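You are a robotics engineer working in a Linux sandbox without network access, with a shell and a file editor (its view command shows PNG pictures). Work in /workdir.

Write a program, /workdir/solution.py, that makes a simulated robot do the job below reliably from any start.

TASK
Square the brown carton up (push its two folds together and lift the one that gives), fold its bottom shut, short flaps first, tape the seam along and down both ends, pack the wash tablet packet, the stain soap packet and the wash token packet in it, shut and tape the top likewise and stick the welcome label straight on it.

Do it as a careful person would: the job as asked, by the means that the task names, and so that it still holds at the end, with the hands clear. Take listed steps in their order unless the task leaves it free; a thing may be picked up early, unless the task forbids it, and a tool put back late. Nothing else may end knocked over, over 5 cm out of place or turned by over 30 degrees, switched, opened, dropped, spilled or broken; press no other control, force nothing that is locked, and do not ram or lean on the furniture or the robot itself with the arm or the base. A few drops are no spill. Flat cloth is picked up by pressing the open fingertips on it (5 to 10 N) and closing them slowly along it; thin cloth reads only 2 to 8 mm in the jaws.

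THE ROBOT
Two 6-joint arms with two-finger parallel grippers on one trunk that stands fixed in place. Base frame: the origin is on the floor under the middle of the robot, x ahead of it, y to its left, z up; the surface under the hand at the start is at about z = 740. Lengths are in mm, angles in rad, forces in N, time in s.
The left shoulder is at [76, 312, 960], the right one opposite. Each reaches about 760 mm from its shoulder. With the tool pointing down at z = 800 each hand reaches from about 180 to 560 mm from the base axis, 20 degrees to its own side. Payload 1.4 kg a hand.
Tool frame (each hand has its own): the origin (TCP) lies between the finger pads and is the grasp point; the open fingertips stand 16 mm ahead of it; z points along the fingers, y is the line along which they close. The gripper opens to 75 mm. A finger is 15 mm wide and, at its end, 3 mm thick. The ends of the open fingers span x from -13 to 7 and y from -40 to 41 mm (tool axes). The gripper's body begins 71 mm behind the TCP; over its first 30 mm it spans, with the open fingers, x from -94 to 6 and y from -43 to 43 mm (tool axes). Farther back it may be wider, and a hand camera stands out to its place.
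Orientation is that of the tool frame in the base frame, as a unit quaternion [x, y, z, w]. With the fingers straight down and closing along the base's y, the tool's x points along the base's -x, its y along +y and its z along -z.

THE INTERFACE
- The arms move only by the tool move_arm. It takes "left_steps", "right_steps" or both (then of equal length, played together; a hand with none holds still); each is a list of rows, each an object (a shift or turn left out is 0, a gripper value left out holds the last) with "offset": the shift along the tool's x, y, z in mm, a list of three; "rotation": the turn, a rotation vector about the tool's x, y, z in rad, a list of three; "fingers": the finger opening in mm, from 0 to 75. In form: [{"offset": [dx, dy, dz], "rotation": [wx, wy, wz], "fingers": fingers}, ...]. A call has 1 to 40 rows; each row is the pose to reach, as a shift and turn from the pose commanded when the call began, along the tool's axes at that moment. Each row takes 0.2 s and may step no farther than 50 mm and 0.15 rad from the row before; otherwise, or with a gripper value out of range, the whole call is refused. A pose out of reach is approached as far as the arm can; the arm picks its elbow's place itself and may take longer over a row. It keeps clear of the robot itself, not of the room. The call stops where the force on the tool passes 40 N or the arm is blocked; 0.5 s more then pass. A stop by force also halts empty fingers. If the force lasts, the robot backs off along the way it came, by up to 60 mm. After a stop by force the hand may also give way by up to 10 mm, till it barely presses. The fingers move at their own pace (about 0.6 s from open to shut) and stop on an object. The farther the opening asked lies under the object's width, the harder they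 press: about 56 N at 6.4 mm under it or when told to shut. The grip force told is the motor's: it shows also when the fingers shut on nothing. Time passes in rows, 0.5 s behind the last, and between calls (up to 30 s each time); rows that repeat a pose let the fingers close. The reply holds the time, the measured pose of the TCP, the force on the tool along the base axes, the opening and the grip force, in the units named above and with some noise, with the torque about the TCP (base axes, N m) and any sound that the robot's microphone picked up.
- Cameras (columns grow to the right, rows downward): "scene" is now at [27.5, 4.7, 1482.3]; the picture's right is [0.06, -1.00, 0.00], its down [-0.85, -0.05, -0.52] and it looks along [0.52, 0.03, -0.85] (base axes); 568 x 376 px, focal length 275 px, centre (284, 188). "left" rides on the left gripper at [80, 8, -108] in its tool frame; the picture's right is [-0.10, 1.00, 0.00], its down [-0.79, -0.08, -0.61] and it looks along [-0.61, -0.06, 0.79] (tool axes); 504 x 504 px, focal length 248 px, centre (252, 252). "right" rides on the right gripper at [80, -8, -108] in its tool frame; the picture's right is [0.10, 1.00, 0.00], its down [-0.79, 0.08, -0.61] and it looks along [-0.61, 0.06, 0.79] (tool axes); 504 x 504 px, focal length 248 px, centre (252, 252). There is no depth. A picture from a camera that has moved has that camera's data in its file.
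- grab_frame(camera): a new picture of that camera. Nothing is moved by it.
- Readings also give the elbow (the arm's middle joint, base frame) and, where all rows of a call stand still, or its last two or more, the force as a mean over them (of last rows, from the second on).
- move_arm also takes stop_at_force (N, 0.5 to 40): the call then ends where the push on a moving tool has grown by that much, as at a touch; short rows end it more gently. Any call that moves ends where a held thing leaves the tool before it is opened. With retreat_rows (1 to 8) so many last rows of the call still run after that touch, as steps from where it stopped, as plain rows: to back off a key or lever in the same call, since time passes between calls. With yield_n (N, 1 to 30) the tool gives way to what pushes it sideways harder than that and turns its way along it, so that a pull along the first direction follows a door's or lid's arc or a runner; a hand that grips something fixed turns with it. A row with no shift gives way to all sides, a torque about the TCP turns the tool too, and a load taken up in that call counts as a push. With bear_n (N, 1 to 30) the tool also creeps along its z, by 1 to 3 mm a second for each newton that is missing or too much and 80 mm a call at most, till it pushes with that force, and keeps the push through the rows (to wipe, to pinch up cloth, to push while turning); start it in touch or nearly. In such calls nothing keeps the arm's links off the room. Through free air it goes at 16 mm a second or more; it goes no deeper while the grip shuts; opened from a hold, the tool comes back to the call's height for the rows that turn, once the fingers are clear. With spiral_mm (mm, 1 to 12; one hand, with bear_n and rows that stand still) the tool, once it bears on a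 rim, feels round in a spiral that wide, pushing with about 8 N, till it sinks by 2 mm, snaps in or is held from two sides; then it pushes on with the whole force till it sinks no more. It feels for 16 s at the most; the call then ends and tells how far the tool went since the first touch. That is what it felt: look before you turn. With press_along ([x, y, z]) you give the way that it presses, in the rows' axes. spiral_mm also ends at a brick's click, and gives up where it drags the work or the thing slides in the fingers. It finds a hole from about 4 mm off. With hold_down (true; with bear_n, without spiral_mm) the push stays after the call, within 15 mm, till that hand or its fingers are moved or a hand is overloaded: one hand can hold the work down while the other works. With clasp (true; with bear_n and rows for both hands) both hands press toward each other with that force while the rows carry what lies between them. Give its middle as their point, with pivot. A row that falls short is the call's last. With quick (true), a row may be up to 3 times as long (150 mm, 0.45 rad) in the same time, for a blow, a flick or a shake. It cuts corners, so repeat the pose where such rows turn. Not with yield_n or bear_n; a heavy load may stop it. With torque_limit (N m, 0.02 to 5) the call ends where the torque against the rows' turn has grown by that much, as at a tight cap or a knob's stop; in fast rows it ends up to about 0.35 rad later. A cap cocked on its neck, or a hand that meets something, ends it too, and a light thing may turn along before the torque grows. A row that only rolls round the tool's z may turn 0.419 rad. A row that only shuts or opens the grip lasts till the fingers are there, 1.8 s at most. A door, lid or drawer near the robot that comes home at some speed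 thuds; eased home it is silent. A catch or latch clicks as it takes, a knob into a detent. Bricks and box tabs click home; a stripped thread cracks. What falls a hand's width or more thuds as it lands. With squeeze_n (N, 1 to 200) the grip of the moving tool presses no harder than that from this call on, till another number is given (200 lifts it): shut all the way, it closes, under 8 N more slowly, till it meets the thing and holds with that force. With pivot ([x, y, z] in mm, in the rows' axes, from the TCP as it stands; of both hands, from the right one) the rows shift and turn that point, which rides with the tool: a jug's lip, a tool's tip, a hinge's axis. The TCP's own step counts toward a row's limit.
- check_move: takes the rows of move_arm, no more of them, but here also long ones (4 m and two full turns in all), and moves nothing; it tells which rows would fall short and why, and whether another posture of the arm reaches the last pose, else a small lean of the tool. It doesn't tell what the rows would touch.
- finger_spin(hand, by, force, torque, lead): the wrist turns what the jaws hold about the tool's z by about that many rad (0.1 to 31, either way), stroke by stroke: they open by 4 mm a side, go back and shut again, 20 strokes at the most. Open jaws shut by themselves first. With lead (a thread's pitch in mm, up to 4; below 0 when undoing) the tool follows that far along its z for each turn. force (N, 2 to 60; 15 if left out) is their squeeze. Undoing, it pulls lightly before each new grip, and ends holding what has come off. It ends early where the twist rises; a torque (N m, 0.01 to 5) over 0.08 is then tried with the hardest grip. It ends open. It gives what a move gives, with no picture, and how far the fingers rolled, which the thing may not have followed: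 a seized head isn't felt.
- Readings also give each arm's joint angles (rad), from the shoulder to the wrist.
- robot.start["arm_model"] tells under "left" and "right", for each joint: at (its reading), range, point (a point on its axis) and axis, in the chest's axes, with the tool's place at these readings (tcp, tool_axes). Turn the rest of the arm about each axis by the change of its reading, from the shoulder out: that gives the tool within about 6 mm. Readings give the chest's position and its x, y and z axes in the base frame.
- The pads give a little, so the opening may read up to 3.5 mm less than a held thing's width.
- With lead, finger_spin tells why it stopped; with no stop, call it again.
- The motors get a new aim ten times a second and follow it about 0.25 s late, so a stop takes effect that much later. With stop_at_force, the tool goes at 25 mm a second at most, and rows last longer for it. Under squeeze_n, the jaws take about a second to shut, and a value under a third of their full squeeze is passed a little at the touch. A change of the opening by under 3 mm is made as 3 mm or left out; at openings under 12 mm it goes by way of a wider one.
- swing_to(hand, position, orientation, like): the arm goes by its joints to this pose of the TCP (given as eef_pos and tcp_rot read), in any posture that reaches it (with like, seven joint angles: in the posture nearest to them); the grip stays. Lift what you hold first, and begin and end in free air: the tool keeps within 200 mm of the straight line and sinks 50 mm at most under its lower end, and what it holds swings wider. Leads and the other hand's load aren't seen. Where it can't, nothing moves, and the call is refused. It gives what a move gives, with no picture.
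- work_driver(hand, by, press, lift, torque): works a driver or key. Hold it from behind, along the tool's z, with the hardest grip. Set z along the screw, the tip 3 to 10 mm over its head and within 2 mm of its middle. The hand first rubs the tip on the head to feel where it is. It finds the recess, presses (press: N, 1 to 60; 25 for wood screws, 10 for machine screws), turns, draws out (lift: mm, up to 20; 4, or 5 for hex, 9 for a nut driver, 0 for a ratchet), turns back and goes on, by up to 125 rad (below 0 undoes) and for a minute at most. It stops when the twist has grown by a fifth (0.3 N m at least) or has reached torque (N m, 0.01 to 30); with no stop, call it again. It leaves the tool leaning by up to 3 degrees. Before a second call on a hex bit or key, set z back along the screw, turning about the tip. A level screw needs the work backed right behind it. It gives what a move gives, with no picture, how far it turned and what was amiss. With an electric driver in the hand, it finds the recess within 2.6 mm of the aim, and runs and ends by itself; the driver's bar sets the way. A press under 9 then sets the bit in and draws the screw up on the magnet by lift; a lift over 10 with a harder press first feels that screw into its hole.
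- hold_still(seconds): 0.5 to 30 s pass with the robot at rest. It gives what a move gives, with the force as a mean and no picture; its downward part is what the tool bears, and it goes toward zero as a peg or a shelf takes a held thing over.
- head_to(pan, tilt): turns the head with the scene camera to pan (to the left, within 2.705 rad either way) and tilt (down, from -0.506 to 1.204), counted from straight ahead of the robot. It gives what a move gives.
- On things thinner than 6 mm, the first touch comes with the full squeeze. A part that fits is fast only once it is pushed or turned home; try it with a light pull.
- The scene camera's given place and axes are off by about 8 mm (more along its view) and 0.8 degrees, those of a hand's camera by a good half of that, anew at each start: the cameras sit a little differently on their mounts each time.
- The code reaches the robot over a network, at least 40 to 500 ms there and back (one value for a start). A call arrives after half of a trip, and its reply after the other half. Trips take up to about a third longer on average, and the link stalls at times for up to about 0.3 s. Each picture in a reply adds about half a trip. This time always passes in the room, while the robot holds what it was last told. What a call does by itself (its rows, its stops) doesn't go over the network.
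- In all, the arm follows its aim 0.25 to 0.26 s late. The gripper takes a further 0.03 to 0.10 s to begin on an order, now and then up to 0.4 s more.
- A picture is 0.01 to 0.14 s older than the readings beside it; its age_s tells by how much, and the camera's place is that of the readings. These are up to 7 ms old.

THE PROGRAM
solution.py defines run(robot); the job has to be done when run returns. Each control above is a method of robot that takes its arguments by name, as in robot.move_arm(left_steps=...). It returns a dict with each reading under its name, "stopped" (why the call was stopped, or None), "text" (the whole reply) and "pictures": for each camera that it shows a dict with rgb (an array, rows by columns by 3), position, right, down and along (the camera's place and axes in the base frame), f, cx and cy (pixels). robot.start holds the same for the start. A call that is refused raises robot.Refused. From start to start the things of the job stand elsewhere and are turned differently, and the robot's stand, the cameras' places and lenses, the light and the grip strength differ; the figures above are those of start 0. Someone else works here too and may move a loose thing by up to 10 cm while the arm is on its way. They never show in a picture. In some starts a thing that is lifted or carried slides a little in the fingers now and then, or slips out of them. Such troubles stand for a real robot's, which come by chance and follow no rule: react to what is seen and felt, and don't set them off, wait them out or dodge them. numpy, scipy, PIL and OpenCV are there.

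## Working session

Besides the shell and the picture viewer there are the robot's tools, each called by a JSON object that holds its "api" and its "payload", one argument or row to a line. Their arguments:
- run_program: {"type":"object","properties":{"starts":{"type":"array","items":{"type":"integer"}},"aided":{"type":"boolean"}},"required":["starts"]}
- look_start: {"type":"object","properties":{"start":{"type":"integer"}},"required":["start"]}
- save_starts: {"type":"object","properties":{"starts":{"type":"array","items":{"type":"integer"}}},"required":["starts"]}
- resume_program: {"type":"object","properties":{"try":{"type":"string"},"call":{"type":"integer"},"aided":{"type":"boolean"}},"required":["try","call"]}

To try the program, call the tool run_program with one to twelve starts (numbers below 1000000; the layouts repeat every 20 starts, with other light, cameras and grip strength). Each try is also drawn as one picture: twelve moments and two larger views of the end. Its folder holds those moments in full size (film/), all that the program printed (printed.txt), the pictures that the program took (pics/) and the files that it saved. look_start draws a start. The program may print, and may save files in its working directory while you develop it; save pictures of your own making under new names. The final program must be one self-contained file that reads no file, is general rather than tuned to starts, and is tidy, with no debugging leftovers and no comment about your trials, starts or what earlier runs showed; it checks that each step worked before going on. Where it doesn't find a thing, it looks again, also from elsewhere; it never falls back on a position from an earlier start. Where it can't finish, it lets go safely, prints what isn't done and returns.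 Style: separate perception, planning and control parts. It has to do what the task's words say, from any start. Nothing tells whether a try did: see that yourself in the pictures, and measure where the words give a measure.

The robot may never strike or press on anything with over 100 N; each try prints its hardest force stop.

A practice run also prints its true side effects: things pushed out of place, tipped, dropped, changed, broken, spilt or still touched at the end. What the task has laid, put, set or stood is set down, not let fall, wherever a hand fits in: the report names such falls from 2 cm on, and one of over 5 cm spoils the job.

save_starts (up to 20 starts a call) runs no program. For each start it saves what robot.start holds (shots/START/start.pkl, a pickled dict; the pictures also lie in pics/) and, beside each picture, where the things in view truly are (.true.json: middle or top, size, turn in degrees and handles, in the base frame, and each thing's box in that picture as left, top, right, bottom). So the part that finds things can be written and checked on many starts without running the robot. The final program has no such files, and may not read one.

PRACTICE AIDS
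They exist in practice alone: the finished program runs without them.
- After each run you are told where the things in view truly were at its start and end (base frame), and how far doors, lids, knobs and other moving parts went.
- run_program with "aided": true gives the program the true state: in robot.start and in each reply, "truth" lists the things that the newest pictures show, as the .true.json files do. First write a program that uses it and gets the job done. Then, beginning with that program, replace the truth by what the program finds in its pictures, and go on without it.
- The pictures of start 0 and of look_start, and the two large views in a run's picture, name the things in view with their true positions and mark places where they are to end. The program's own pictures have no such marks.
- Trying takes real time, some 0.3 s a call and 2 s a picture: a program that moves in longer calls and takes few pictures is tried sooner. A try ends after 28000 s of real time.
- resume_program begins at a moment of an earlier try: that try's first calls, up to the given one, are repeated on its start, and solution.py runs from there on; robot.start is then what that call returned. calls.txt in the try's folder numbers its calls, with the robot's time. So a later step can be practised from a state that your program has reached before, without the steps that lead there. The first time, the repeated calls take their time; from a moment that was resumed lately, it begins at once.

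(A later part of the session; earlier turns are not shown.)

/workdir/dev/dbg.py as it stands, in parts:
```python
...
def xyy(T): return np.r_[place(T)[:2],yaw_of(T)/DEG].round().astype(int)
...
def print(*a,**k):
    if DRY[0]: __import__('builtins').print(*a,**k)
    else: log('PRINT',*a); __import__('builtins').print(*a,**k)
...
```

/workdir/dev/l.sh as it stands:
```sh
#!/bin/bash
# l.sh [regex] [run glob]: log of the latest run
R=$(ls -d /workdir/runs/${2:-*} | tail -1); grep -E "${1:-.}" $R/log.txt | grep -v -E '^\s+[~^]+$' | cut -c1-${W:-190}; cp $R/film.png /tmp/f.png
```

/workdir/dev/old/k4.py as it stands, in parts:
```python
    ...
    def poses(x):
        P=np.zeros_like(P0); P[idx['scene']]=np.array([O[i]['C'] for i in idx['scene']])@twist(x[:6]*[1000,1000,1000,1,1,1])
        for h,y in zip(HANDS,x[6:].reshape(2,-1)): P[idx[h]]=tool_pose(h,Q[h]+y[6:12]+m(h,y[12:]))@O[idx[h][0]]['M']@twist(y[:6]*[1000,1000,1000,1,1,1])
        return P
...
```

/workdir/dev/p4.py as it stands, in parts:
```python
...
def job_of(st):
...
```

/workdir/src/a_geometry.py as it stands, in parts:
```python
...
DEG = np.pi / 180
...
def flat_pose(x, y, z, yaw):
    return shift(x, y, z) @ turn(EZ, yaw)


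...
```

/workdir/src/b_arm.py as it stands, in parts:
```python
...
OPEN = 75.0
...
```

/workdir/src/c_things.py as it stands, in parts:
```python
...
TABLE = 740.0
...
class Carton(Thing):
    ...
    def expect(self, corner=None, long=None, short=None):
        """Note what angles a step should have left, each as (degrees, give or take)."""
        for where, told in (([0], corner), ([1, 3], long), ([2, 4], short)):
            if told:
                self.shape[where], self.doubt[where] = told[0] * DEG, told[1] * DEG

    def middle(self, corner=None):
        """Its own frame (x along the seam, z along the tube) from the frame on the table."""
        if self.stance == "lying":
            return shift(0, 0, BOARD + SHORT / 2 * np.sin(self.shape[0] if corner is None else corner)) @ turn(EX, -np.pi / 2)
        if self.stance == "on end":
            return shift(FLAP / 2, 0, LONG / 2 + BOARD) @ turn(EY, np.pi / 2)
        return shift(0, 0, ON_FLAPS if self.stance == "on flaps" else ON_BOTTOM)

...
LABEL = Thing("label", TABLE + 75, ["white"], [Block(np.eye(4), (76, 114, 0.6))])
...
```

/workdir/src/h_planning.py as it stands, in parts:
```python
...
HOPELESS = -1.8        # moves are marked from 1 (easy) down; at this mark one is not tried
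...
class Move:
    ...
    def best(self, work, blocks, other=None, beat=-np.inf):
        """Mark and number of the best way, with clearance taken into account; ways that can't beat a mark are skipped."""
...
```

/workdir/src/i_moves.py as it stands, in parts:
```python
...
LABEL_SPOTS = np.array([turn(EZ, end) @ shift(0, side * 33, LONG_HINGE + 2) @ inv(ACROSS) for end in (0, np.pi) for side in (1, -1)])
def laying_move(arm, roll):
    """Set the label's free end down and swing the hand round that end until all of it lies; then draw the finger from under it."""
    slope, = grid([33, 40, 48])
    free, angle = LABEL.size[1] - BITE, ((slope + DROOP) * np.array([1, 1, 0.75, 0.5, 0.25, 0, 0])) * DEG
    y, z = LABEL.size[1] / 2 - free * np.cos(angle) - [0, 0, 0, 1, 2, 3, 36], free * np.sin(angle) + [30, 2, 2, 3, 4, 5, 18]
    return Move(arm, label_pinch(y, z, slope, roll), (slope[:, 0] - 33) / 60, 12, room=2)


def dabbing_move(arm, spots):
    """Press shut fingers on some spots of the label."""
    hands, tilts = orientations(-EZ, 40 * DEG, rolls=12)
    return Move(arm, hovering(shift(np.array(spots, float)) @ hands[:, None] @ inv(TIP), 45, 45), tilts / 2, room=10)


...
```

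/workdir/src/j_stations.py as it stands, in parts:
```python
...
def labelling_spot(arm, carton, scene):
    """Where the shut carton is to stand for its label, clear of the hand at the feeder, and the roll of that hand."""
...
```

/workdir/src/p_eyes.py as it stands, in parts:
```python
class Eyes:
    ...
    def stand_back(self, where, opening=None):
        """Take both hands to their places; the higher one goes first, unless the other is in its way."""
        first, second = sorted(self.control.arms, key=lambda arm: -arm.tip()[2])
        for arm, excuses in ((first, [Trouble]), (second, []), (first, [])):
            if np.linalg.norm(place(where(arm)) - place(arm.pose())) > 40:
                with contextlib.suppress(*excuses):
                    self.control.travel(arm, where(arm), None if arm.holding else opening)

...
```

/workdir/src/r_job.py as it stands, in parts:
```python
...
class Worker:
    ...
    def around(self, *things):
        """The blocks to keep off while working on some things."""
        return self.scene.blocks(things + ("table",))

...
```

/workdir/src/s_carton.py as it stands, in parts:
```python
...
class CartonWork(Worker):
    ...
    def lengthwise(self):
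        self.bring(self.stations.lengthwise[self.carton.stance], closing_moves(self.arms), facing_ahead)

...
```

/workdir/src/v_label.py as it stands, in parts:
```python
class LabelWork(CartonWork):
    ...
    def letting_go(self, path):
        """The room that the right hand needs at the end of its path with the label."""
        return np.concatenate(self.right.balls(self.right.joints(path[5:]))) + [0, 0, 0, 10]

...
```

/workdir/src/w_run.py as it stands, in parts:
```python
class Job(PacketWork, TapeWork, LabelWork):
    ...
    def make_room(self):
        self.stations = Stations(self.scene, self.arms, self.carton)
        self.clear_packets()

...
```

```bash
cd /workdir; cat src/h_planning.py; grep -n "def label_pinch" -B12 -A60 src/i_moves.py
```

```text
# ======================================================================================================================
# Planning
# ======================================================================================================================


HOPELESS = -1.8        # moves are marked from 1 (easy) down; at this mark one is not tried


class Scene:
    """Where the table and the things are, as last seen."""

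    def __init__(self):
        self.table, self.poses = None, {}
        self.unseen = [Block(shift(600, 0, 780), (800, 1400, 80)), Block(shift(800, 100, 870), (460, 700, 280))] + self.sides(-480, 460)

    @staticmethod
    def sides(right, left):
        """Nothing is known of the room beside the table, so the arms keep out of it."""
        return [Block(shift(0, y, 1000), (700, 200, 2000), "room") for y in (right - 190, left + 190)]

    def blocks(self, without=()):
        """All that the arms must keep off, but for some things or the table."""
        things = [b for thing, pose in self.poses.items() if thing not in without for b in thing.blocks(pose)]
        return things + self.unseen + [b.grown(8) for b in ROBOT_BLOCKS] + ([] if "table" in without else [TABLE_BLOCK])

    def outlines(self, without=()):
        return [b for thing, pose in self.poses.items() if thing not in without for b in thing.outline(pose)]


def clearance(balls, blocks, other=None):
    """Least distance from each set of balls to the blocks and to the other balls."""
    least = np.full(balls.shape[:-2], 200.0)
    low, high = balls[..., :3].reshape(-1, 3).min(0) - 100, balls[..., :3].reshape(-1, 3).max(0) + 100
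    for block in blocks:
        corners = block.corners()
        if (corners.max(0) > low).all() and (corners.min(0) < high).all():
            least = np.minimum(least, (block.distance(balls[..., :3]) - balls[..., 3]).min(-1))
    if other is not None:
        least = np.minimum(least, ball_gap(balls, other))
    return least


def ball_gap(a, b, enough=90.0):
    """Least distance from each set of balls in a to the balls b, as far as it is less than enough."""
    gaps = np.full(a.shape[:-1], enough + a[..., 3].max())
    for radius in np.unique(b[:, 3]):
        centres = KDTree(b[b[:, 3] == radius, :3], balanced_tree=False)
        gaps = np.minimum(gaps, centres.query(a[..., :3], distance_upper_bound=gaps.max() + radius)[0] - radius)
    return (gaps - a[..., 3]).min(-1)


def orientations(axis, cone, step=10 * DEG, rolls=24):
    """Tool orientations whose z lies within a cone round an axis, and the angle of each from that axis."""
    base = frame(np.zeros(3), axis, EX if abs(unit(axis)[0]) < 0.9 else EY)
    found, tilts = [], []
    for tilt in np.arange(0, cone + 1e-6, step):
        for way in np.linspace(0, 2 * np.pi, max(1, int(2 * np.pi * np.sin(tilt) / step)), endpoint=False):
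            found.append(base @ turn((np.cos(way), np.sin(way), 0), tilt) @ turn(EZ, np.arange(rolls) * 2 * np.pi / rolls))
            tilts += [tilt] * rolls
    return np.concatenate(found), np.array(tilts)


class Move:
    """The paths (ways x poses, in the frame of the work) by which a hand can do its part in a step, each with a cost."""

    def __init__(self, arm, paths, cost=0.0, opening=0.0, load=NOTHING, room=15.0, meanwhile=None, push=0.0):
        self.arm, self.paths, self.room = arm, np.reshape(paths, (-1,) + np.shape(paths)[-3:]), room
        self.push = push                # the force with which the hand presses down at the path's end
        self.meanwhile = meanwhile      # a move of the other hand, with one way, that this one has to leave room for
        self.cost = np.broadcast_to(cost, np.shape(paths)[:-3]).ravel()
        self.hand, self.bare = arm.hand_balls(opening, load), arm.hand_balls(opening, NOTHING)
        self.stout = np.r_[self.bare[:, 3] > 0, np.zeros(len(load), bool)]      # all but fingers and load

    def within(self, T):
        """The same move, for a frame in which its own frame is T."""
        move = copy.copy(self)
        move.paths, move.meanwhile = T @ self.paths, self.meanwhile and self.meanwhile.within(T)
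        return move

    def balls(self, path):
        return self.arm.balls(self.arm.joints(path), self.hand).reshape(-1, 4)

    def claimed(self, work):
        """The balls of its first way, with the margin that the robot keeps between its own arms."""
        q = self.arm.joints(work @ self.paths[0])
        return np.concatenate([self.arm.balls(q, self.hand), self.arm.balls(q, self.bare) + [0, 0, 0, 42]], 1).reshape(-1, 4)

    def clear_of(self, blocks, least=3.0):
        """Drop the ways on which the hand, but for its fingertips, meets blocks that go with the work."""
        body = self.hand[(self.hand[:, 2] < -10) & (self.hand[:, 2] > -200)]
        keep = clearance(carry_balls(self.paths, body), blocks).min(1) > least
        self.paths, self.cost = self.paths[keep], self.cost[keep]
        return self

    def ease(self, work):
        """Postures for a place of the work (or for many), and a mark up to 1 for each way by its reach and cost."""
        q = self.arm.joints(work[..., None, None, :, :] @ self.paths)
        margin = np.where(np.abs(np.diff(q, axis=-2)).max((-1, -2), initial=0) > 1.6, -1, joint_margin(q).min(-1))
        return q, np.minimum(margin / 0.3, 1) - self.cost - 3 * (margin < 0.02)

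    def best(self, work, blocks, other=None, beat=-np.inf):
        """Mark and number of the best way, with clearance taken into account; ways that can't beat a mark are skipped."""
        q, bound = self.ease(work)
        other = self.meanwhile.claimed(work) if self.meanwhile else other
        order, found = np.argsort(-bound), (-np.inf, 0)
        for i in range(0, len(order), 8):
            batch = order[i:i + 8]
            if max(found[0], beat) >= bound[batch[0]]:
                break
            found = max(found, *zip(bound[batch] + self.crowded(q[batch], blocks, other), batch))
        return found

    def crowded(self, q, blocks, other=None):
        """What some ways, given by their postures, lose for want of room. The robot also checks the posture that it is told."""
        if self.push:
            q = np.concatenate([q, q[:, -1:] + self.arm.strain(q[:, -1:], -self.push * EZ, place(TIP))], 1)
        balls = self.arm.balls(q, self.hand)
        stout = np.r_[self.stout, np.ones(balls.shape[-2] - len(self.stout), bool)]
        gap = np.minimum(clearance(balls, blocks, other), (balls[..., 2] - balls[..., 3])[..., stout].min(-1) - TABLE + 4).min(1)
        return crowding(gap, self.room)

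    def also_at(self, work, blocks):
        """Charge each way with how hard it is at another place of the work."""
        q, marks = self.ease(work)
        self.cost = (1 - marks - self.crowded(q, blocks)) / 2
        self.cost[self.cost > 1] = np.inf
        return self

    def path(self, work, blocks, other=None):
        mark, way = self.best(work, blocks, other, HOPELESS)
        if mark <= HOPELESS:
            raise Trouble("the %s hand has no posture for the step" % self.arm.name)
        return work @ self.paths[way]


def crowding(gap, room):
    """What a mark loses by too small a clearance."""
    return -1.5 * np.clip(1 - gap / room, 0, 3) ** 2 - 2 * (gap < 0)


def best_station(stations, cost, moves, blocks, getting_there=None):
    """Of many places for the work, the one where the hardest of some moves is easiest. Returns its mark and number.

    The likeliest places are also marked by `getting_there`.
    """
    bound = -np.asarray(cost, float) + 1
    for move in moves:
        hopeful = np.flatnonzero(bound > HOPELESS)
        for some in np.array_split(hopeful, 1 + len(hopeful) * move.paths[..., 0, 0].size // 100000) if len(hopeful) else []:
            bound[some] = np.minimum(bound[some], move.ease(stations[some])[1].max(-1) - cost[some])
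    found, tried = (HOPELESS, 0), 0
    for i in np.argsort(-bound):
        mark = bound[i]
        for move in moves:
            if mark > found[0] + 0.01:
                mark = min(mark, move.best(stations[i], blocks, None, found[0] + cost[i])[0] - cost[i])
        if getting_there and mark > found[0] + 0.01:
            mark, tried = min(mark, getting_there(stations[i]) - cost[i]), tried + 1
        found = (mark, i) if mark > found[0] + 0.01 else found
        if tried > (40 if found[0] <= HOPELESS else 12):
            break
    return found


def route(arm, start, goal, hand, blocks, other, room=22.0):
    """Postures from start to goal between which straight joint moves keep clear."""
    ends = arm.balls(np.array([start, goal]), hand)
    end_gaps = clearance(ends, blocks, other)
    least_bend = min(FOREARM_BEND + 0.55, start[2], goal[2]) - 0.01

    def free(a, b):
        q = np.linspace(a, b, int(np.abs(b - a).max() / 0.035) + 2)
        balls = arm.balls(q, hand)
        away = np.linalg.norm(balls[:, None, :, :3] - ends[..., :3], axis=-1).max(-1)
        need = np.minimum(room, (np.minimum(end_gaps, room) - 3 + 0.12 * away).min(1))
        return (clearance(balls, blocks, other) >= need).all() and (q[:, 2] > least_bend).all()

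    def shortened(way):
        kept, i = [way[0]], 0
        while i < len(way) - 1:
            i = next(j for j in range(len(way) - 1, i, -1) if j == i + 1 or free(way[i], way[j]))
            kept.append(way[i])
        return kept

    def escapes(q):
        T = arm.pose(q)
        tries = [shift(0, 0, up) @ T @ shift(0, 0, -back) for up, back in
                 ((60, 0), (0, 50), (60, 50), (130, 0), (130, 70), (220, 60), (0, 120))]
        return [e for e in arm.joints(np.array(tries)) if joint_margin(e) > 0.02 and free(q, e)]

    if free(start, goal):
        return [start, goal]
    trees = [[[q]] + [[q, e] for e in escapes(q)] for q in (start, goal)]
    for a, b in sorted(itertools.product(*trees), key=lambda ab: np.abs(np.diff(ab[0] + ab[1][::-1], axis=0)).sum()):
        if free(a[-1], b[-1]):
            return shortened(a + b[::-1])
    rng = np.random.default_rng(0)
    for n in range(500):
        grow, meet = trees[n % 2], trees[1 - n % 2]
        aim = np.clip(start + (goal - start) * rng.random() + rng.normal(size=6) * (0.25 + n / 800) - [0, 0.15, 0.1, 0, 0, 0],
                      JOINT_LOW + 0.1, JOINT_HIGH - 0.1)
        near = min(grow, key=lambda way: np.linalg.norm(way[-1] - aim))
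        aim = near[-1] + (aim - near[-1]) * min(1, 0.6 / np.linalg.norm(aim - near[-1]))
        if free(near[-1], aim):
            grow.append(near + [aim])
            far = min(meet, key=lambda way: np.linalg.norm(way[-1] - aim))
            if free(aim, far[-1]):
                way = grow[-1] + far[::-1]
                return shortened(way[::-1] if n % 2 else way)
    raise Trouble("the %s arm finds no free way" % arm.name)


def slide_route(thing, start, goal, blocks, table, room=12.0):
    """Poses along which a thing slides over the table from start to goal, bent round what is in the way."""
    half = np.linspace(0, 1, 7)
    bends = np.array([shift(dx, dy, 0) @ blend(start, goal, u) for u in (0.5, 0, 1)
                      for dx in (0, -40, 40, -90, 90) for dy in (0, -40, 40, -100, 100, -180, 180)])
    routes = np.array([np.r_[blend(start, bend, half), blend(bend, goal, half[1:])] for bend in bends])
    gaps = clearance(carry_balls(routes, thing.balls()), blocks)
    lack = np.maximum(np.minimum(room, gaps[:, [0, -1]].min(1, keepdims=True)) - gaps, 0).max(1)
    lack += np.maximum(min(40, inside(table, place(start))) - inside(table, place(routes)), 0).max(1)
    steps, turns = gap_between(routes[:, :-1], routes[:, 1:])
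    return routes[np.argmin(np.hypot(steps, 100 * turns).sum(1) + 40 * lack + np.linspace(0, 1, len(routes)))]


def rest_pose(arm):
    """Where a hand waits: beside the work and out of the scene camera's way."""
    return arm.pose(np.array([-0.35, -0.15, 1.55, 1.0, np.pi / 2, -0.1]) - arm.zero)


def watch_pose(arm):
    """Where a hand's camera sees the work from the side."""
    return arm.pose(np.array([-0.46, -0.22, 1.95, 1.3, 0.74, -1.1]) - arm.zero)


def view_axis(arm):
    """The middle of that part of a hand's picture which the fingers leave free, as a frame in the tool frame."""
    return arm.camera @ turn(EX, 22 * DEG)


def survey_postures(arm, scene, count=10):
    """Postures that differ as much as they can while the hand's camera looks at the table's middle."""
    q = np.random.default_rng(1).uniform([-0.3, -0.6, 0.9, -1.0, 0.6, -1.8], [1.3, 1.0, 2.4, 1.35, 2.55, 1.8], (6000, 6))
    eyes = arm.pose(q) @ view_axis(arm)
    sight = np.array([500, 50 * arm.side, TABLE]) - place(eyes)
    far = np.linalg.norm(sight, axis=1)
    q = q[(np.sum(sight * eyes[:, :3, 2], 1) > 0.93 * far) & (far > 230) & (far < 480) & (-sight[:, 2] > 0.45 * far)]
    q = q[clearance(arm.balls(q), scene.blocks(), arm.other.balls()) > 65]
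    picked = [q[np.linalg.norm(q - q.mean(0), axis=1).argmin()]]
    while len(picked) < count:
        picked.append(q[np.linalg.norm(q[:, None] - picked, axis=-1).min(1).argmax()])
    return sorted(picked, key=lambda posture: -posture[5] * arm.side)


242-    beside = Move(left, reaching(left, 0, 60, top + np.array([40, 0]), lean, pitch), (np.abs(pitch - 15) + lean - 40)[:, 0] / 200,
243-                  meanwhile=over_top, push=12)
244-    x, y, pitch, lean, roll = grid([0, 30], [8, 30], [0, 15, 30], [0, 15, 30], [-90, -45, 0, 45, 90])
245-    behind = Move(left, reaching(left, x, y, top + np.array([40, 0]), lean, pitch, roll), (y / 2 + pitch + lean + np.abs(roll) / 5)[:, 0] / 150,
246-                  room=18, meanwhile=down_end, push=HOLDING_FORCE)
247-    return [stroke, astride, beside, behind]
248-
249-
250-BITE, DROOP = 16.0, 14.0        # how much of the label goes between the fingers, and by how many degrees the rest hangs down
251-ROLLS = (90, -90)
252-
253-
254:def label_pinch(y, z, slope, roll):
255-    """The tool in the label's frame: it points along the label, down at a slope (degrees), with one finger over the other."""
256-    return shift(0, y, z) @ ACROSS @ turn(EY, (slope - 90) * DEG) @ DOWN @ turn(EZ, roll * DEG) @ inv(TIP)
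257-
258-
259-def peeling_move(arm, roll):
260-    """Pinch the end of the label that hangs over its feeder, and draw the label off."""
261-    slope, = grid(np.arange(15, 56, 5))
262-    pinch = label_pinch(BITE - LABEL.size[1] / 2, -0.3 * BITE * np.tan(slope * DEG), slope, roll)
263-    paths = np.concatenate([pinch @ shift(0, 0, -45), pinch, shift(0, [-5, -20], [50, 140]) @ pinch], 1)
264-    return Move(arm, paths, (slope[:, 0] - 15) / 80, 34, room=8)
265-
266-
267-# Where the label may go, in the carton's own frame: along the seam, on one half of the top.
268-LABEL_SPOTS = np.array([turn(EZ, end) @ shift(0, side * 33, LONG_HINGE + 2) @ inv(ACROSS) for end in (0, np.pi) for side in (1, -1)])
269-
270-
271-def laying_move(arm, roll):
272-    """Set the label's free end down and swing the hand round that end until all of it lies; then draw the finger from under it."""
273-    slope, = grid([33, 40, 48])
274-    free, angle = LABEL.size[1] - BITE, ((slope + DROOP) * np.array([1, 1, 0.75, 0.5, 0.25, 0, 0])) * DEG
275-    y, z = LABEL.size[1] / 2 - free * np.cos(angle) - [0, 0, 0, 1, 2, 3, 36], free * np.sin(angle) + [30, 2, 2, 3, 4, 5, 18]
276-    return Move(arm, label_pinch(y, z, slope, roll), (slope[:, 0] - 33) / 60, 12, room=2)
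277-
278-
279-def dabbing_move(arm, spots):
280-    """Press shut fingers on some spots of the label."""
281-    hands, tilts = orientations(-EZ, 40 * DEG, rolls=12)
282-    return Move(arm, hovering(shift(np.array(spots, float)) @ hands[:, None] @ inv(TIP), 45, 45), tilts / 2, room=10)
283-
284-
285-def crosswise_moves(arms, stance):
286-    """All that is done while the seam runs from left to right."""
287-    return short_flap_moves(arms) + [packing_move(arms[0], packet) for packet in PACKETS if stance == "on bottom"]
288-
289-
290-def closing_moves(arms):
291-    return taping_moves(arms) + long_flap_moves(arms[0]) + long_flap_moves(arms[1])
292-
293-
```

```bash
cd /workdir/dev; cat > t_lb.py <<'E'
import sys; sys.argv=['x']; __name__='x'
exec(open('p4.py').read())
for st in map(int,os.environ['S'].split()):
    J=job_of(st); J.eyes.stand_back(rest_pose,OPEN)
    f=f'/tmp/lb{st}.pkl'
    J.make_room()
    c=J.carton; c.stance='on bottom'; c.expect(corner=(90,1),long=(90,1),short=(90,1)); J.scene.poses[c]=J.stations.lengthwise['on bottom']
    for p in PACKETS: J.scene.poses.pop(p,None)
    spot,roll=labelling_spot(J.right,c,J.scene)
    out=[]
    for pose in (spot,):
        arm,move,blocks=J.right,laying_move(J.right,roll),J.around(c)
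        for s in pose@c.middle()@LABEL_SPOTS:
            laying,way=move.best(s,blocks,None,HOPELESS); held=J.letting_go(s@move.paths[way])
            out.append('%.2f/%.2f/%.2f'%(laying,dabbing_move(J.left,[(0,-10,0)]).best(s,blocks,held,HOPELESS)[0],dabbing_move(J.left,[(0,35,0),(0,12,0),(0,-10,0)]).best(s,blocks,held,HOPELESS)[0]))
    print(st,xyy(J.stations.lengthwise['on bottom']),xyy(spot),roll,out,flush=True)
E
time (S="19 1 2 4 5 6 7 8 9" python3 t_lb.py 2>&1 | tail -12 & S="10 11 12 13 14 15 16 17 18" python3 t_lb.py 2>&1 | tail -12; wait)
```

```text
19 [410  90 -20] [410  75 -15] -90 ['-inf/-4.99/-5.88', '1.00/-0.48/-0.99', '-inf/0.74/0.74', '-inf/0.74/0.74']
Traceback (most recent call last):
  File "/workdir/dev/t_lb.py", line 4, in <module>
    J=job_of(st); J.eyes.stand_back(rest_pose,OPEN)
  File "<string>", line 29, in job_of
FileNotFoundError: [Errno 2] No such file or directory: '/workdir/dev/k/v1.pkl'
11 [434  90 -20] [434  90  30] 90 ['0.77/-0.27/-0.27', '1.00/-0.29/-0.45', '-inf/-14.59/-14.59', '-inf/-0.80/-11.57']
12 [386 150 -10] [386 150   0] -90 ['-inf/-0.22/-0.48', '1.00/-0.22/-0.22', '-inf/-6.50/-6.50', '-inf/0.91/0.91']
13 [434  90 -20] [434  75 -15] -90 ['-inf/-4.55/-4.99', '1.00/-0.69/-5.20', '-inf/0.65/0.65', '-inf/0.70/0.70']
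14 [434  90 -20] [434  75 -15] -90 ['-inf/-4.55/-4.99', '1.00/-0.69/-5.20', '-inf/0.65/0.65', '-inf/0.70/0.70']
15 [434  90 -20] [434  75 -15] -90 ['-inf/-4.55/-4.99', '1.00/-0.69/-5.20', '-inf/0.65/0.65', '-inf/0.70/0.70']
16 [434  90 -20] [434  75 -15] -90 ['-inf/-4.55/-4.99', '1.00/-0.69/-5.20', '-inf/0.65/0.65', '-inf/0.70/0.70']
17 [434  90 -20] [434  75 -15] -90 ['-inf/-4.55/-4.99', '1.00/-0.69/-5.20', '-inf/0.65/0.65', '-inf/0.70/0.70']
Traceback (most recent call last):
  File "/workdir/dev/t_lb.py", line 4, in <module>
    J=job_of(st); J.eyes.stand_back(rest_pose,OPEN)
  File "<string>", line 29, in job_of
FileNotFoundError: [Errno 2] No such file or directory: '/workdir/dev/k/v18.pkl'
real	2m32.712s
user	2m53.412s
sys	0m2.061s
```

```bash
cd /workdir/dev; cat > t_lb2.py <<'E'
import sys; sys.argv=['x']; __name__='x'
exec(open('p4.py').read())
st=17
J=job_of(st); J.eyes.stand_back(rest_pose,OPEN)
c=J.carton; c.stance='on bottom'; c.expect(corner=(90,1),long=(90,1),short=(90,1))
for p in PACKETS: J.scene.poses.pop(p,None)
print(xyy(J.scene.poses[LABEL]))
roll=int(os.environ['R'])
for x,y in ((430,90),(400,90),(430,30),(400,30),(370,30),(400,-30)):
    out=[]
    for yaw in (-105,-90,-75,-60,-45,-30,-15,0,15,30,45,60):
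        pose=flat_pose(x,y,TABLE,yaw*DEG); J.scene.poses[c]=pose
        arm,move,blocks=J.right,laying_move(J.right,roll),J.around(c); m=[]
        for s in pose@c.middle()@LABEL_SPOTS:
            laying,way=move.best(s,blocks,None,HOPELESS)
            if laying<-1: m.append(-9); continue
            held=J.letting_go(s@move.paths[way])
            m.append(min(laying,dabbing_move(J.left,[(0,35,0),(0,12,0),(0,-10,0)]).best(s,blocks,held,HOPELESS)[0]))
        out.append('%5.2f'%max(m))
    print(roll,x,y,*out,flush=True)
E
time (R=90 python3 t_lb2.py 2>&1 | tail -12 & R=-90 python3 t_lb2.py 2>&1 | tail -12; wait)
```

```text
[ 602 -171  -67]
90 430 90 -0.09 -0.09 -0.09 -9.00 -9.00 -9.00 -9.00 -9.00 -0.27 -0.27 -0.29 -0.16
90 400 90 -0.09 -0.09 -0.09 -0.09 -9.00 -9.00 -9.00 -9.00 -9.00 -0.27 -0.19 -0.14
90 430 30 -0.09 -0.09 -0.09 -9.00 -9.00 -9.00 -9.00 -9.00 -0.32 -0.29 -0.19 -0.16
90 400 30 -0.09 -0.09 -0.09 -0.63 -9.00 -9.00 -9.00 -9.00 -0.29 -0.29 -0.19 -0.09
90 370 30 -0.09 -0.09 -0.09 -0.63 -9.00 -9.00 -9.00 -9.00 -9.00 -0.29 -0.19 -0.09
90 400 -30 -0.09 -0.09 -0.09 -3.42 -9.00 -9.00 -9.00 -9.00 -0.63 -1.39 -0.45 -0.09
[ 602 -171  -67]
-90 430 90 -0.09 -9.00 -9.00 -9.00 -9.00 -9.00 -5.10 -0.34 -0.22 -0.25 -0.30 -0.12
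-90 400 90 -0.09 -9.00 -9.00 -9.00 -9.00 -9.00 -0.83 -0.22 -0.22 -0.28 -0.16 -0.12
-90 430 30 -9.00 -9.00 -9.00 -9.00 -9.00 -8.60 -5.04 -0.36 -0.22 -0.30 -0.16 -0.20
-90 400 30 -9.00 -9.00 -9.00 -9.00 -9.00 -9.00 -0.89 -0.22 -0.22 -0.30 -0.16 -0.09
-90 370 30 -0.09 -9.00 -9.00 -9.00 -9.00 -9.00 -0.46 -0.22 -0.22 -0.30 -0.16 -0.09
-90 400 -30 -9.00 -9.00 -9.00 -9.00 -9.00 -7.70 -1.27 -0.22 -0.29 -0.30 -0.89 -0.36
real	0m28.971s
user	0m57.050s
sys	0m0.069s
```

```bash
cd /workdir/dev; cat dbg.py | head -150; for r in 097_start17 098_start22; do W=220 ./l.sh "." $r | awk '/stick the label/{f=1} f' | grep -v -E "^ *(SEE|roll|box)" | head -40; done
```

```text
# ---------------- development aids ----------------
import pickle,glob,sys,os,time
np.set_printoptions(precision=1,suppress=True,linewidth=220)
_LOG=[]; CALLS=[0]; STATE={}; DRY=[False]
def log(*a):
    if DRY[0] and a[0]=='  roll': return
    if not _LOG: _LOG.append(open('log.txt','w') if not DRY[0] else sys.stdout)
    _LOG[0].write(' '.join(str(x) for x in a)+'\n'); _LOG[0].flush()
_play=Control.play
def _logged(s,rows,fingers=None,**o):
    n=len(s.sounds); ok=_play(s,rows,fingers,**o)
    if not DRY[0] or os.environ.get('V'):
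      for a in rows:
        log('   #%d t%.0f'%(CALLS[0],s.reply['time']),a.name[0],a.tip().round().astype(int),'lag',(a.tip()-place(rows[a][-1]@TIP)).round().astype(int),'F',np.round(s.reply[a.name+'_ft_force']).astype(int),'w',a.width,'m%.2f'%joint_margin(a.q),*[(k,v) for k,v in s.reply.items() if 'heard' in k or 'sound' in k])
      T,W,fl=carton_from_truth(s.robot.truth,STATE.get('W',2)); STATE['W']=W
      if T is not None:
        m='      box %s z%.0f tilt%.0f up%.0f W%.0f %s'%(xyy(T),T[2,3],np.degrees(np.arccos(min(1,np.abs(T[2,:3]).max()))),np.degrees(np.arccos(np.clip(T[2,2],-1,1))),W,flaps(fl))
        if m!=STATE.get('m'): log(m)
        STATE['m']=m
    if s.halted: log('   HALT',s.halted,'gap %.0f'%ball_gap(s.left.balls(),s.right.balls()))
    if not DRY[0]:
      for a in rows:
        if a.holding and a.holding is not PEELED:
          P=true_things(s.robot.truth).get(a.holding); t=s.robot.truth.get(NAMES.get(a.holding.name,a.holding.name))
          if t: log('      held err',np.subtract(t['centre'],place(a.pose()@inv(a.grip))),'yaw',t['yaw'],'tilt',t.get('tilt'))
      for k,v in s.robot.truth.items():
        if 'strip' in k or ('tape' in k and 'gun' not in k):
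          m='      T %s %s'%(k,{a:b for a,b in v.items() if a not in('name','box')})
          if m!=STATE.get(k): log(m)
          STATE[k]=m
    return ok
Control.play=_logged
def tdict(tr): return {t['name'].replace('brown carton ','').replace('brown ',''):t for t in tr}
class Spy:
    def __init__(s,robot): s._r=robot; s.start=robot.start; s.Refused=robot.Refused; s.truth={}; s.known={}; s.recent={}; s.take(robot.start)
    def fresh(s): return s.recent
    def take(s,r): s.truth=tdict(r.get('truth',[])); s.known.update(s.truth); s.last=r
    def __getattr__(s,n):
        f=getattr(s._r,n)
        def g(**k):
            r=f(**k); CALLS[0]+=1; s.take(r)
            if n=='grab_frame':
                if getattr(s,'moved',1) and k['camera']=='scene': s.recent={}; s.moved=0
                s.recent.update(s.truth)
            else: s.moved=1
            return r
        return g
def carton_from_truth(t,Wd=90):
    for n,k in(('left wall',0),('right wall',0),('back wall',1)):
        if n in t: Wd=180-t[n]['now'] if k else t[n]['now']; break
    fl={n:v['now'] for n,v in t.items() if 'flap' in n}
    c,s=75*np.cos(np.radians(Wd)),75*np.sin(np.radians(Wd)); K=np.array([[-110-c,s,0],[110-c,s,0],[110+c,-s,0],[-110+c,-s,0]]); a_=[];b_=[]
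    for i,w in enumerate(['front','right','back','left']):
        a,b=K[i],K[(i+1)%4]; n=np.cross(EZ,unit(b-a)); m=(a+b)/2+1.5*n; h=46.7 if i%2 else 50.7
        k='carton' if i==0 else w+' wall'
        if k in t: a_.append(m); b_.append(t[k]['centre'])
        for e,en in((1,'top'),(-1,'bottom')):
            k=f'{w} {en} flap'
            if k in t:
                an=np.radians(fl[k]); pv=m+e*h*EZ; a_+=[pv,pv+38.2*(e*EZ*np.cos(an)-n*np.sin(an))]; b_+=[t[k]['pivot'],t[k]['centre']]
    if len(a_)<4: return None,Wd,fl
    a_=np.array(a_);b_=np.array(b_); R=Rotation.align_vectors(b_-b_.mean(0),a_-a_.mean(0))[0].as_matrix(); T=shift(b_.mean(0)-R@a_.mean(0)); T[:3,:3]=R
    return T,Wd,fl
def true_pose(v): return flat_pose(*v['centre'],v['yaw']*DEG)
class Fake:
    """kinematic stand-in for dry runs"""
    class Refused(Exception): pass
    def __init__(s,start):
        s.A={h:Arm(h) for h in('left','right')}; s.P={h:s.A[h].pose(np.delete(start[h+'_joint angles'],2)) for h in s.A}; s.w={h:start[h+'_width'] for h in s.A}; s.t=0; s.start=start; s.pics=start['pictures']
        s.M={h:inv(s.P[h])@told_pose(s.pics[h]) for h in s.A}
    def reply(s):
        r=dict(time=s.t,stopped=None,text='',pictures={'scene':s.pics['scene']})
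        for h in s.A:
            C=s.P[h]@s.M[h]; r['pictures'][h]=dict(s.pics[h],position=place(C),right=C[:3,0],down=C[:3,1],along=C[:3,2])
            r.update({h+'_eef_pos':place(s.P[h]),h+'_tcp_rot':Rotation.from_matrix(s.P[h][:3,:3]).as_quat(),h+'_width':s.w[h],h+'_ft_force':np.zeros(3),h+'_finger_force':0})
        return r
    def move_arm(s,**k):
        for h in s.A:
            rows=k.get(h+'_steps')
            if not rows: continue
            P=np.array([s.P[h]]+[s.P[h]@shift(r['offset'])@turn(r['rotation'],1.) for r in rows]); d,a=gap_between(P[:-1],P[1:])
            assert d.max()<=50 and a.max()<=.15,(d.max(),a.max())
            m=s.A[h].margin(P[1:])
            if m.min()<-.03: log('   !! margin',h,m.min().round(2),s.A[h].joints(P[1:])[m.argmin()].round(2).tolist(),sys._getframe(5).f_code.co_name,sys._getframe(5).f_lineno)
            s.P[h]=P[-1]; s.w[h]=rows[-1].get('fingers',s.w[h]); n=len(rows)
        s.t+=.2*n+.6; return s.reply()
    def swing_to(s,hand,position,orientation,like):
        s.P[hand]=shift(position); s.P[hand][:3,:3]=Rotation.from_quat(orientation).as_matrix(); return s.reply()
    def grab_frame(s,camera): return s.reply()
    def hold_still(s,seconds): return s.reply()
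    def head_to(s,**k): return s.reply()
def shot(st): return pickle.load(open(f'/workdir/shots/{st}/start.pkl','rb'))
NAMES={'label':'welcome label','tape gun':'red tape gun'}
def true_things(t):
    P={}
    for th in PACKETS+[LABEL,GUN]:
        n=NAMES.get(th.name,th.name)
        if n in t: P[th]=true_pose(t[n])
    if 'leaflet' in t: P[LEAFLET]=moved_to(true_pose(t['leaflet'])@turn(EZ,np.pi/2),carry(true_pose(t['leaflet']),[0,-97,-133]))
    return P
def perr(a,b,per=2*np.pi): return np.r_[(place(a)-place(b))[:2],wrap(yaw_of(a)-yaw_of(b),per)/DEG]
def xyy(T): return np.r_[place(T)[:2],yaw_of(T)/DEG].round().astype(int)
def flaps(fl): return ' '.join('%s=%.0f'%(''.join(w[0] for w in n.split()[:2]).upper(),a) for n,a in sorted(fl.items()) if abs(a)>1.5)
_update=Eyes.update; _find=find
def find(*a,**k):
    r=_find(*a,**k); STATE['mark']=r[2] if r else 0; return r
def _upd(s,thing,views):
    ok=_update(s,thing,views); t=s.control.robot.fresh(); P=s.scene.poses.get(thing); out=['SEE #%d'%CALLS[0],thing.name,'%.2f'%STATE['mark'],xyy(P) if ok else 'LOST']
    if thing is s.carton:
        out.append((thing.shape/DEG).round().astype(int)); T,W,fl=carton_from_truth(t,thing.shape[0]/DEG)
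        if T is not None: out+=['err',perr(P,T,np.pi) if ok else xyy(T),'z%.0f'%T[2,3],'W%.0f'%W,flaps(fl)]
    elif thing in true_things(t) and ok: out+=['err',perr(P,true_things(t)[thing],thing.period)]
    log(*out); return ok
Eyes.update=_upd
GLOBALS=dict(TABLETS=TABLETS,SOAP=SOAP,TOKENS=TOKENS,LEAFLET=LEAFLET,LABEL=LABEL,GUN=GUN,PEELED=PEELED); CLASSES={k:v for k,v in globals().items() if isinstance(v,type)}
class Pk(pickle.Pickler):
    def persistent_id(s,o):
        if isinstance(o,Spy): return 'robot'
        if isinstance(o,type) and CLASSES.get(o.__name__) is o: return 'c:'+o.__name__
        for k,v in GLOBALS.items():
            if o is v: return k
def load_job(f,robot):
    class Up(pickle.Unpickler):
        def persistent_load(s,k): return robot if k=='robot' else CLASSES[k[2:]] if k[:2]=='c:' else GLOBALS[k]
    return Up(open(f,'rb')).load()
def save_job(job,name):
    if DRY[0]: return
    job.control.reply={k:v for k,v in job.control.reply.items() if k not in('pictures','arm_model')}
    Pk(open('ck_%s_%d.pkl'%(name,CALLS[0]),'wb')).dump((job,CALLS[0],job.control.robot.known)); log('CK',name,CALLS[0])
def begin(robot):
    """a new job, or the one saved at the moment that is resumed"""
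    robot=Spy(robot); r=robot.start
    if r['time']<1: return Job(robot),None
    st=os.getcwd().split('_')[-1]
    C=[]
    for f in sorted(glob.glob('/workdir/runs/*_%s/ck_*.pkl'%st),key=os.path.getmtime)[::-1][:120]:
        try: job,n,known=load_job(f,robot)
        except Exception as e: continue
        p=job.control.reply; d=sum(np.linalg.norm(np.subtract(p[k],r[k])) for k in('left_eef_pos','right_eef_pos'))
        C.append((round(abs(p['time']-r['time'])/1.5)+round(d/1.5),len(C),f,p['time'],d))
    log('time',r['time'],[(c[0],c[3],round(c[4],1)) for c in sorted(C)[:3]])
    f=min(C)[2]; job,n,known=load_job(f,robot); CALLS[0]=n; robot.known={**known,**robot.known}; log('RESUMED',f); job.control.note(r)
    return job,os.path.basename(f)[3:].rsplit('_',1)[0]
def print(*a,**k):
    if DRY[0]: __import__('builtins').print(*a,**k)
    else: log('PRINT',*a); __import__('builtins').print(*a,**k)
def _stepped(name,ck):
    f=getattr(Job,name)
    def g(s,*a):
        if not DRY[0]: log('STEP',name,*[getattr(x,'name','') for x in a])
==== STEP stick the label on #828
STEP move_shut 
CK move_shut 830
STEP peel_label 
   #831 t1308 r [ 525 -201  830] lag [0 3 2] F [-1 -2  4] w 33.8 m0.28
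   #834 t1310 r [ 525 -205  831] lag [1 3 2] F [ 0  2 -2] w 33.8 m0.28
   #836 t1311 r [ 519 -213  824] lag [-1  3 -3] F [1 0 2] w 33.8 m0.29
   #837 t1312 r [ 522 -214  829] lag [-1  1 -4] F [-1  0 -2] w 33.8 m0.30
   #838 t1313 r [ 522 -212  832] lag [-1  0 -2] F [-1  0  0] w 33.8 m0.28
   #839 t1315 r [ 563 -196  817] lag [ 2 -2  3] F [-2  1 -1] w 33.8 m0.35
   #841 t1316 r [ 561 -192  814] lag [3 1 3] F [0 0 0] w 33.8 m0.36
   #842 t1317 r [ 561 -193  813] lag [3 0 3] F [0 0 0] w 5.6 m0.36
   #843 t1318 r [ 563 -191  822] lag [ 5  2 12] F [-1  0  1] w 0.3 m0.34
   #844 t1322 r [ 542 -202  950] lag [-1 -1 -4] F [ 0  0 -1] w 0.3 m0.45
CK peel_label 846
STEP lay_label 
   #847 t1326 l [ 392  428 1103] lag [-1  0 -3] F [-2  0 -4] w 0.0 m0.53
   #848 t1331 r [403  62 951] lag [ 2 -1  3] F [-2 -5 -2] w 0.3 m0.12
   #851 t1333 r [400  57 942] lag [ 2 -1 -1] F [-2 -2  0] w 0.3 m0.15
   #852 t1334 r [399  60 954] lag [ 2 -1  6] F [1 1 0] w 0.3 m0.13
   #853 t1335 r [398  59 946] lag [ 1 -1  5] F [-1 -4  0] w 0.3 m0.14
   #854 t1337 r [400  61 920] lag [2 1 6] F [0 0 1] w 0.3 m0.18
   #855 t1340 r [371  72 858] lag [4 1 8] F [ 0 -1  1] w 0.3 m0.22
   #856 t1344 l [441  42 893] lag [ 0 -2  2] F [-5  4 -2] w 0.0 m0.28
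   #857 t1350 l [396  64 842] lag [ 5 -7 16] F [3 0 7] w 0.0 m0.30
   #858 t1351 r [371  71 857] lag [3 0 2] F [-1 -1 -1] w 12.4 m0.21
   #859 t1354 r [338  82 881] lag [ 10  -4 -25] F [ 1  1 -1] w 12.4 m0.16
   HALT right hand out of reach, approached as far as the arm can: row 12 (row 12: the arm would meet the other arm; short by 5.0 mm and 0.0 rad) gap 11
RAISE a move ended early: right hand out of reach, approached as far as the arm can: row 12 (row 12: the arm would meet the other arm; short by 5.0 mm and 0.0 rad) follow:1709 < lay_label:2650 < stick_label:2604 < step:2
PRINT Trouble (stick the label on): a move ended early: right hand out of reach, approached as far as the arm can: row 12 (row 12: the arm would meet the other arm; short by 5.0 mm and 0.0 rad).
STEP recover
   #860 t1356 l [392  65 843] lag [-4  1  1] F [0 0 2] w 19.8 m0.30
   #861 t1357 l [395  63 884] lag [-1  0 -3] F [2 0 1] w 20.1 m0.29
   #862 t1362 l [ 311  302 1015] lag [ 2 -1  2] F [-1  0  0] w 20.1 m0.27
   #864 t1367 r [ 298 -302 1015] lag [ 3 -1 -1] F [1 0 1] w 12.4 m0.22
STEP smooth_label
   #872 t1375 l [456  41 891] lag [-1  1  1] F [-4  2 -1] w 0.0 m0.31
   #878 t1424 l [356  51 886] lag [ 0  1 -4] F [-1  1 -1] w 0.0 m0.49
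   #879 t1428 l [ 309  302 1012] lag [ 0 -1 -1] F [ 0  1 -1] w 0.0 m0.27
CK 14-stick 883
==== STEP stick the label on #875
STEP move_shut 
STEP clasp  
   #877 t1480 l [456 133 839] lag [-2  1  2] F [0 0 0] w 0.0 m0.44
   #878 t1484 r [337 -65 836] lag [ 0 -3 -1] F [ 3  0 -2] w 0.0 m0.42
   #882 t1487 l [452 123 796] lag [2 0 4] F [-3  0  1] w 0.0 m0.49
   #882 t1487 r [341 -55 794] lag [ 0 -1  1] F [-1 -1  1] w 0.0 m0.39
   #883 t1488 l [450 124 790] lag [1 1 2] F [-2  0  0] w 0.0 m0.49
   #883 t1488 r [341 -54 791] lag [-1 -2  0] F [ 0 -2 -1] w 0.0 m0.39
   #884 t1489 l [440 106 789] lag [ 3  5 -3] F [ 2  1 -1] w 0.0 m0.54
   #884 t1489 r [354 -34 792] lag [ 0 -3 -1] F [-1 -1  0] w 0.0 m0.36
   #885 t1493 l [438 103 790] lag [ 34  30 -18] F [ 6  9 -1] w 0.0 m0.54
   #885 t1493 r [356 -34 792] lag [-32 -32 -49] F [-4 -8  2] w 0.0 m0.35
   #886 t1495 l [408 107 794] lag [ 25  29 -22] F [ 4  8 -4] w 0.0 m0.76
   #886 t1495 r [360 -46 797] lag [-20 -28 -34] F [-2 -7 -3] w 0.0 m0.75
   #887 t1496 l [407 107 793] lag [ 24  30 -17] F [ 3 10 -1] w 0.0 m0.76
   #887 t1496 r [360 -46 792] lag [-20 -28 -33] F [ -7 -10   2] w 0.0 m0.76
   #888 t1500 l [411 130 793] lag [1 0 1] F [-1 -1 -1] w 0.0 m0.73
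   #888 t1500 r [359 -70 791] lag [ 1  1 -1] F [ 2  1 -2] w 0.0 m0.73
   #889 t1501 l [411 141 834] lag [-2  1 -3] F [ 0  1 -1] w 0.0 m0.72
   #889 t1501 r [354 -81 835] lag [-1  0 -2] F [ 1  1 -1] w 0.0 m0.75
CK move_shut 893
STEP peel_label 
   #894 t1510 r [ 429 -227  837] lag [2 0 2] F [0 0 2] w 34.0 m0.29
   #897 t1511 r [ 429 -228  837] lag [ 3 -1  2] F [-1  0  2] w 34.0 m0.29
   #899 t1512 r [ 427 -228  835] lag [3 1 1] F [ 0 -2  0] w 34.0 m0.29
   #900 t1513 r [ 424 -229  834] lag [ 2 -1  0] F [ 0  0 -3] w 34.0 m0.28
   #901 t1514 r [ 423 -228  835] lag [ 0 -1 -1] F [ 0 -1 -2] w 34.0 m0.28
   #902 t1516 r [ 463 -228  814] lag [-1  0  1] F [-1  0  3] w 34.0 m0.41
   #904 t1517 r [ 466 -232  814] lag [ 0 -1  1] F [ 0  0 -1] w 34.0 m0.42
   #905 t1518 r [ 465 -231  812] lag [ 1 -1  1] F [ 1  0 -2] w 34.0 m0.42
   #906 t1519 r [ 464 -230  814] lag [ 1 -1  2] F [ 0 -1 -1] w 34.0 m0.41
   #907 t1520 r [ 463 -230  813] lag [ 0 -1  0] F [ 0 -1  0] w 6.1 m0.41
   #908 t1521 r [ 468 -228  826] lag [ 5  1 14] F [-4  2  3] w 0.0 m0.41
   #909 t1525 r [ 444 -231  950] lag [ 0 -1 -3] F [ 0  0 -1] w 0.0 m0.52
CK peel_label 911
STEP lay_label 
   #912 t1530 r [360  -2 947] lag [-2 -2 -1] F [-1 -5 -1] w 0.0 m0.47
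   #915 t1532 r [363  -1 948] lag [-3 -1  0] F [ 0 -1  0] w 0.0 m0.46
   #916 t1534 r [364   0 922] lag [-1  1  3] F [0 0 0] w 0.0 m0.49
```

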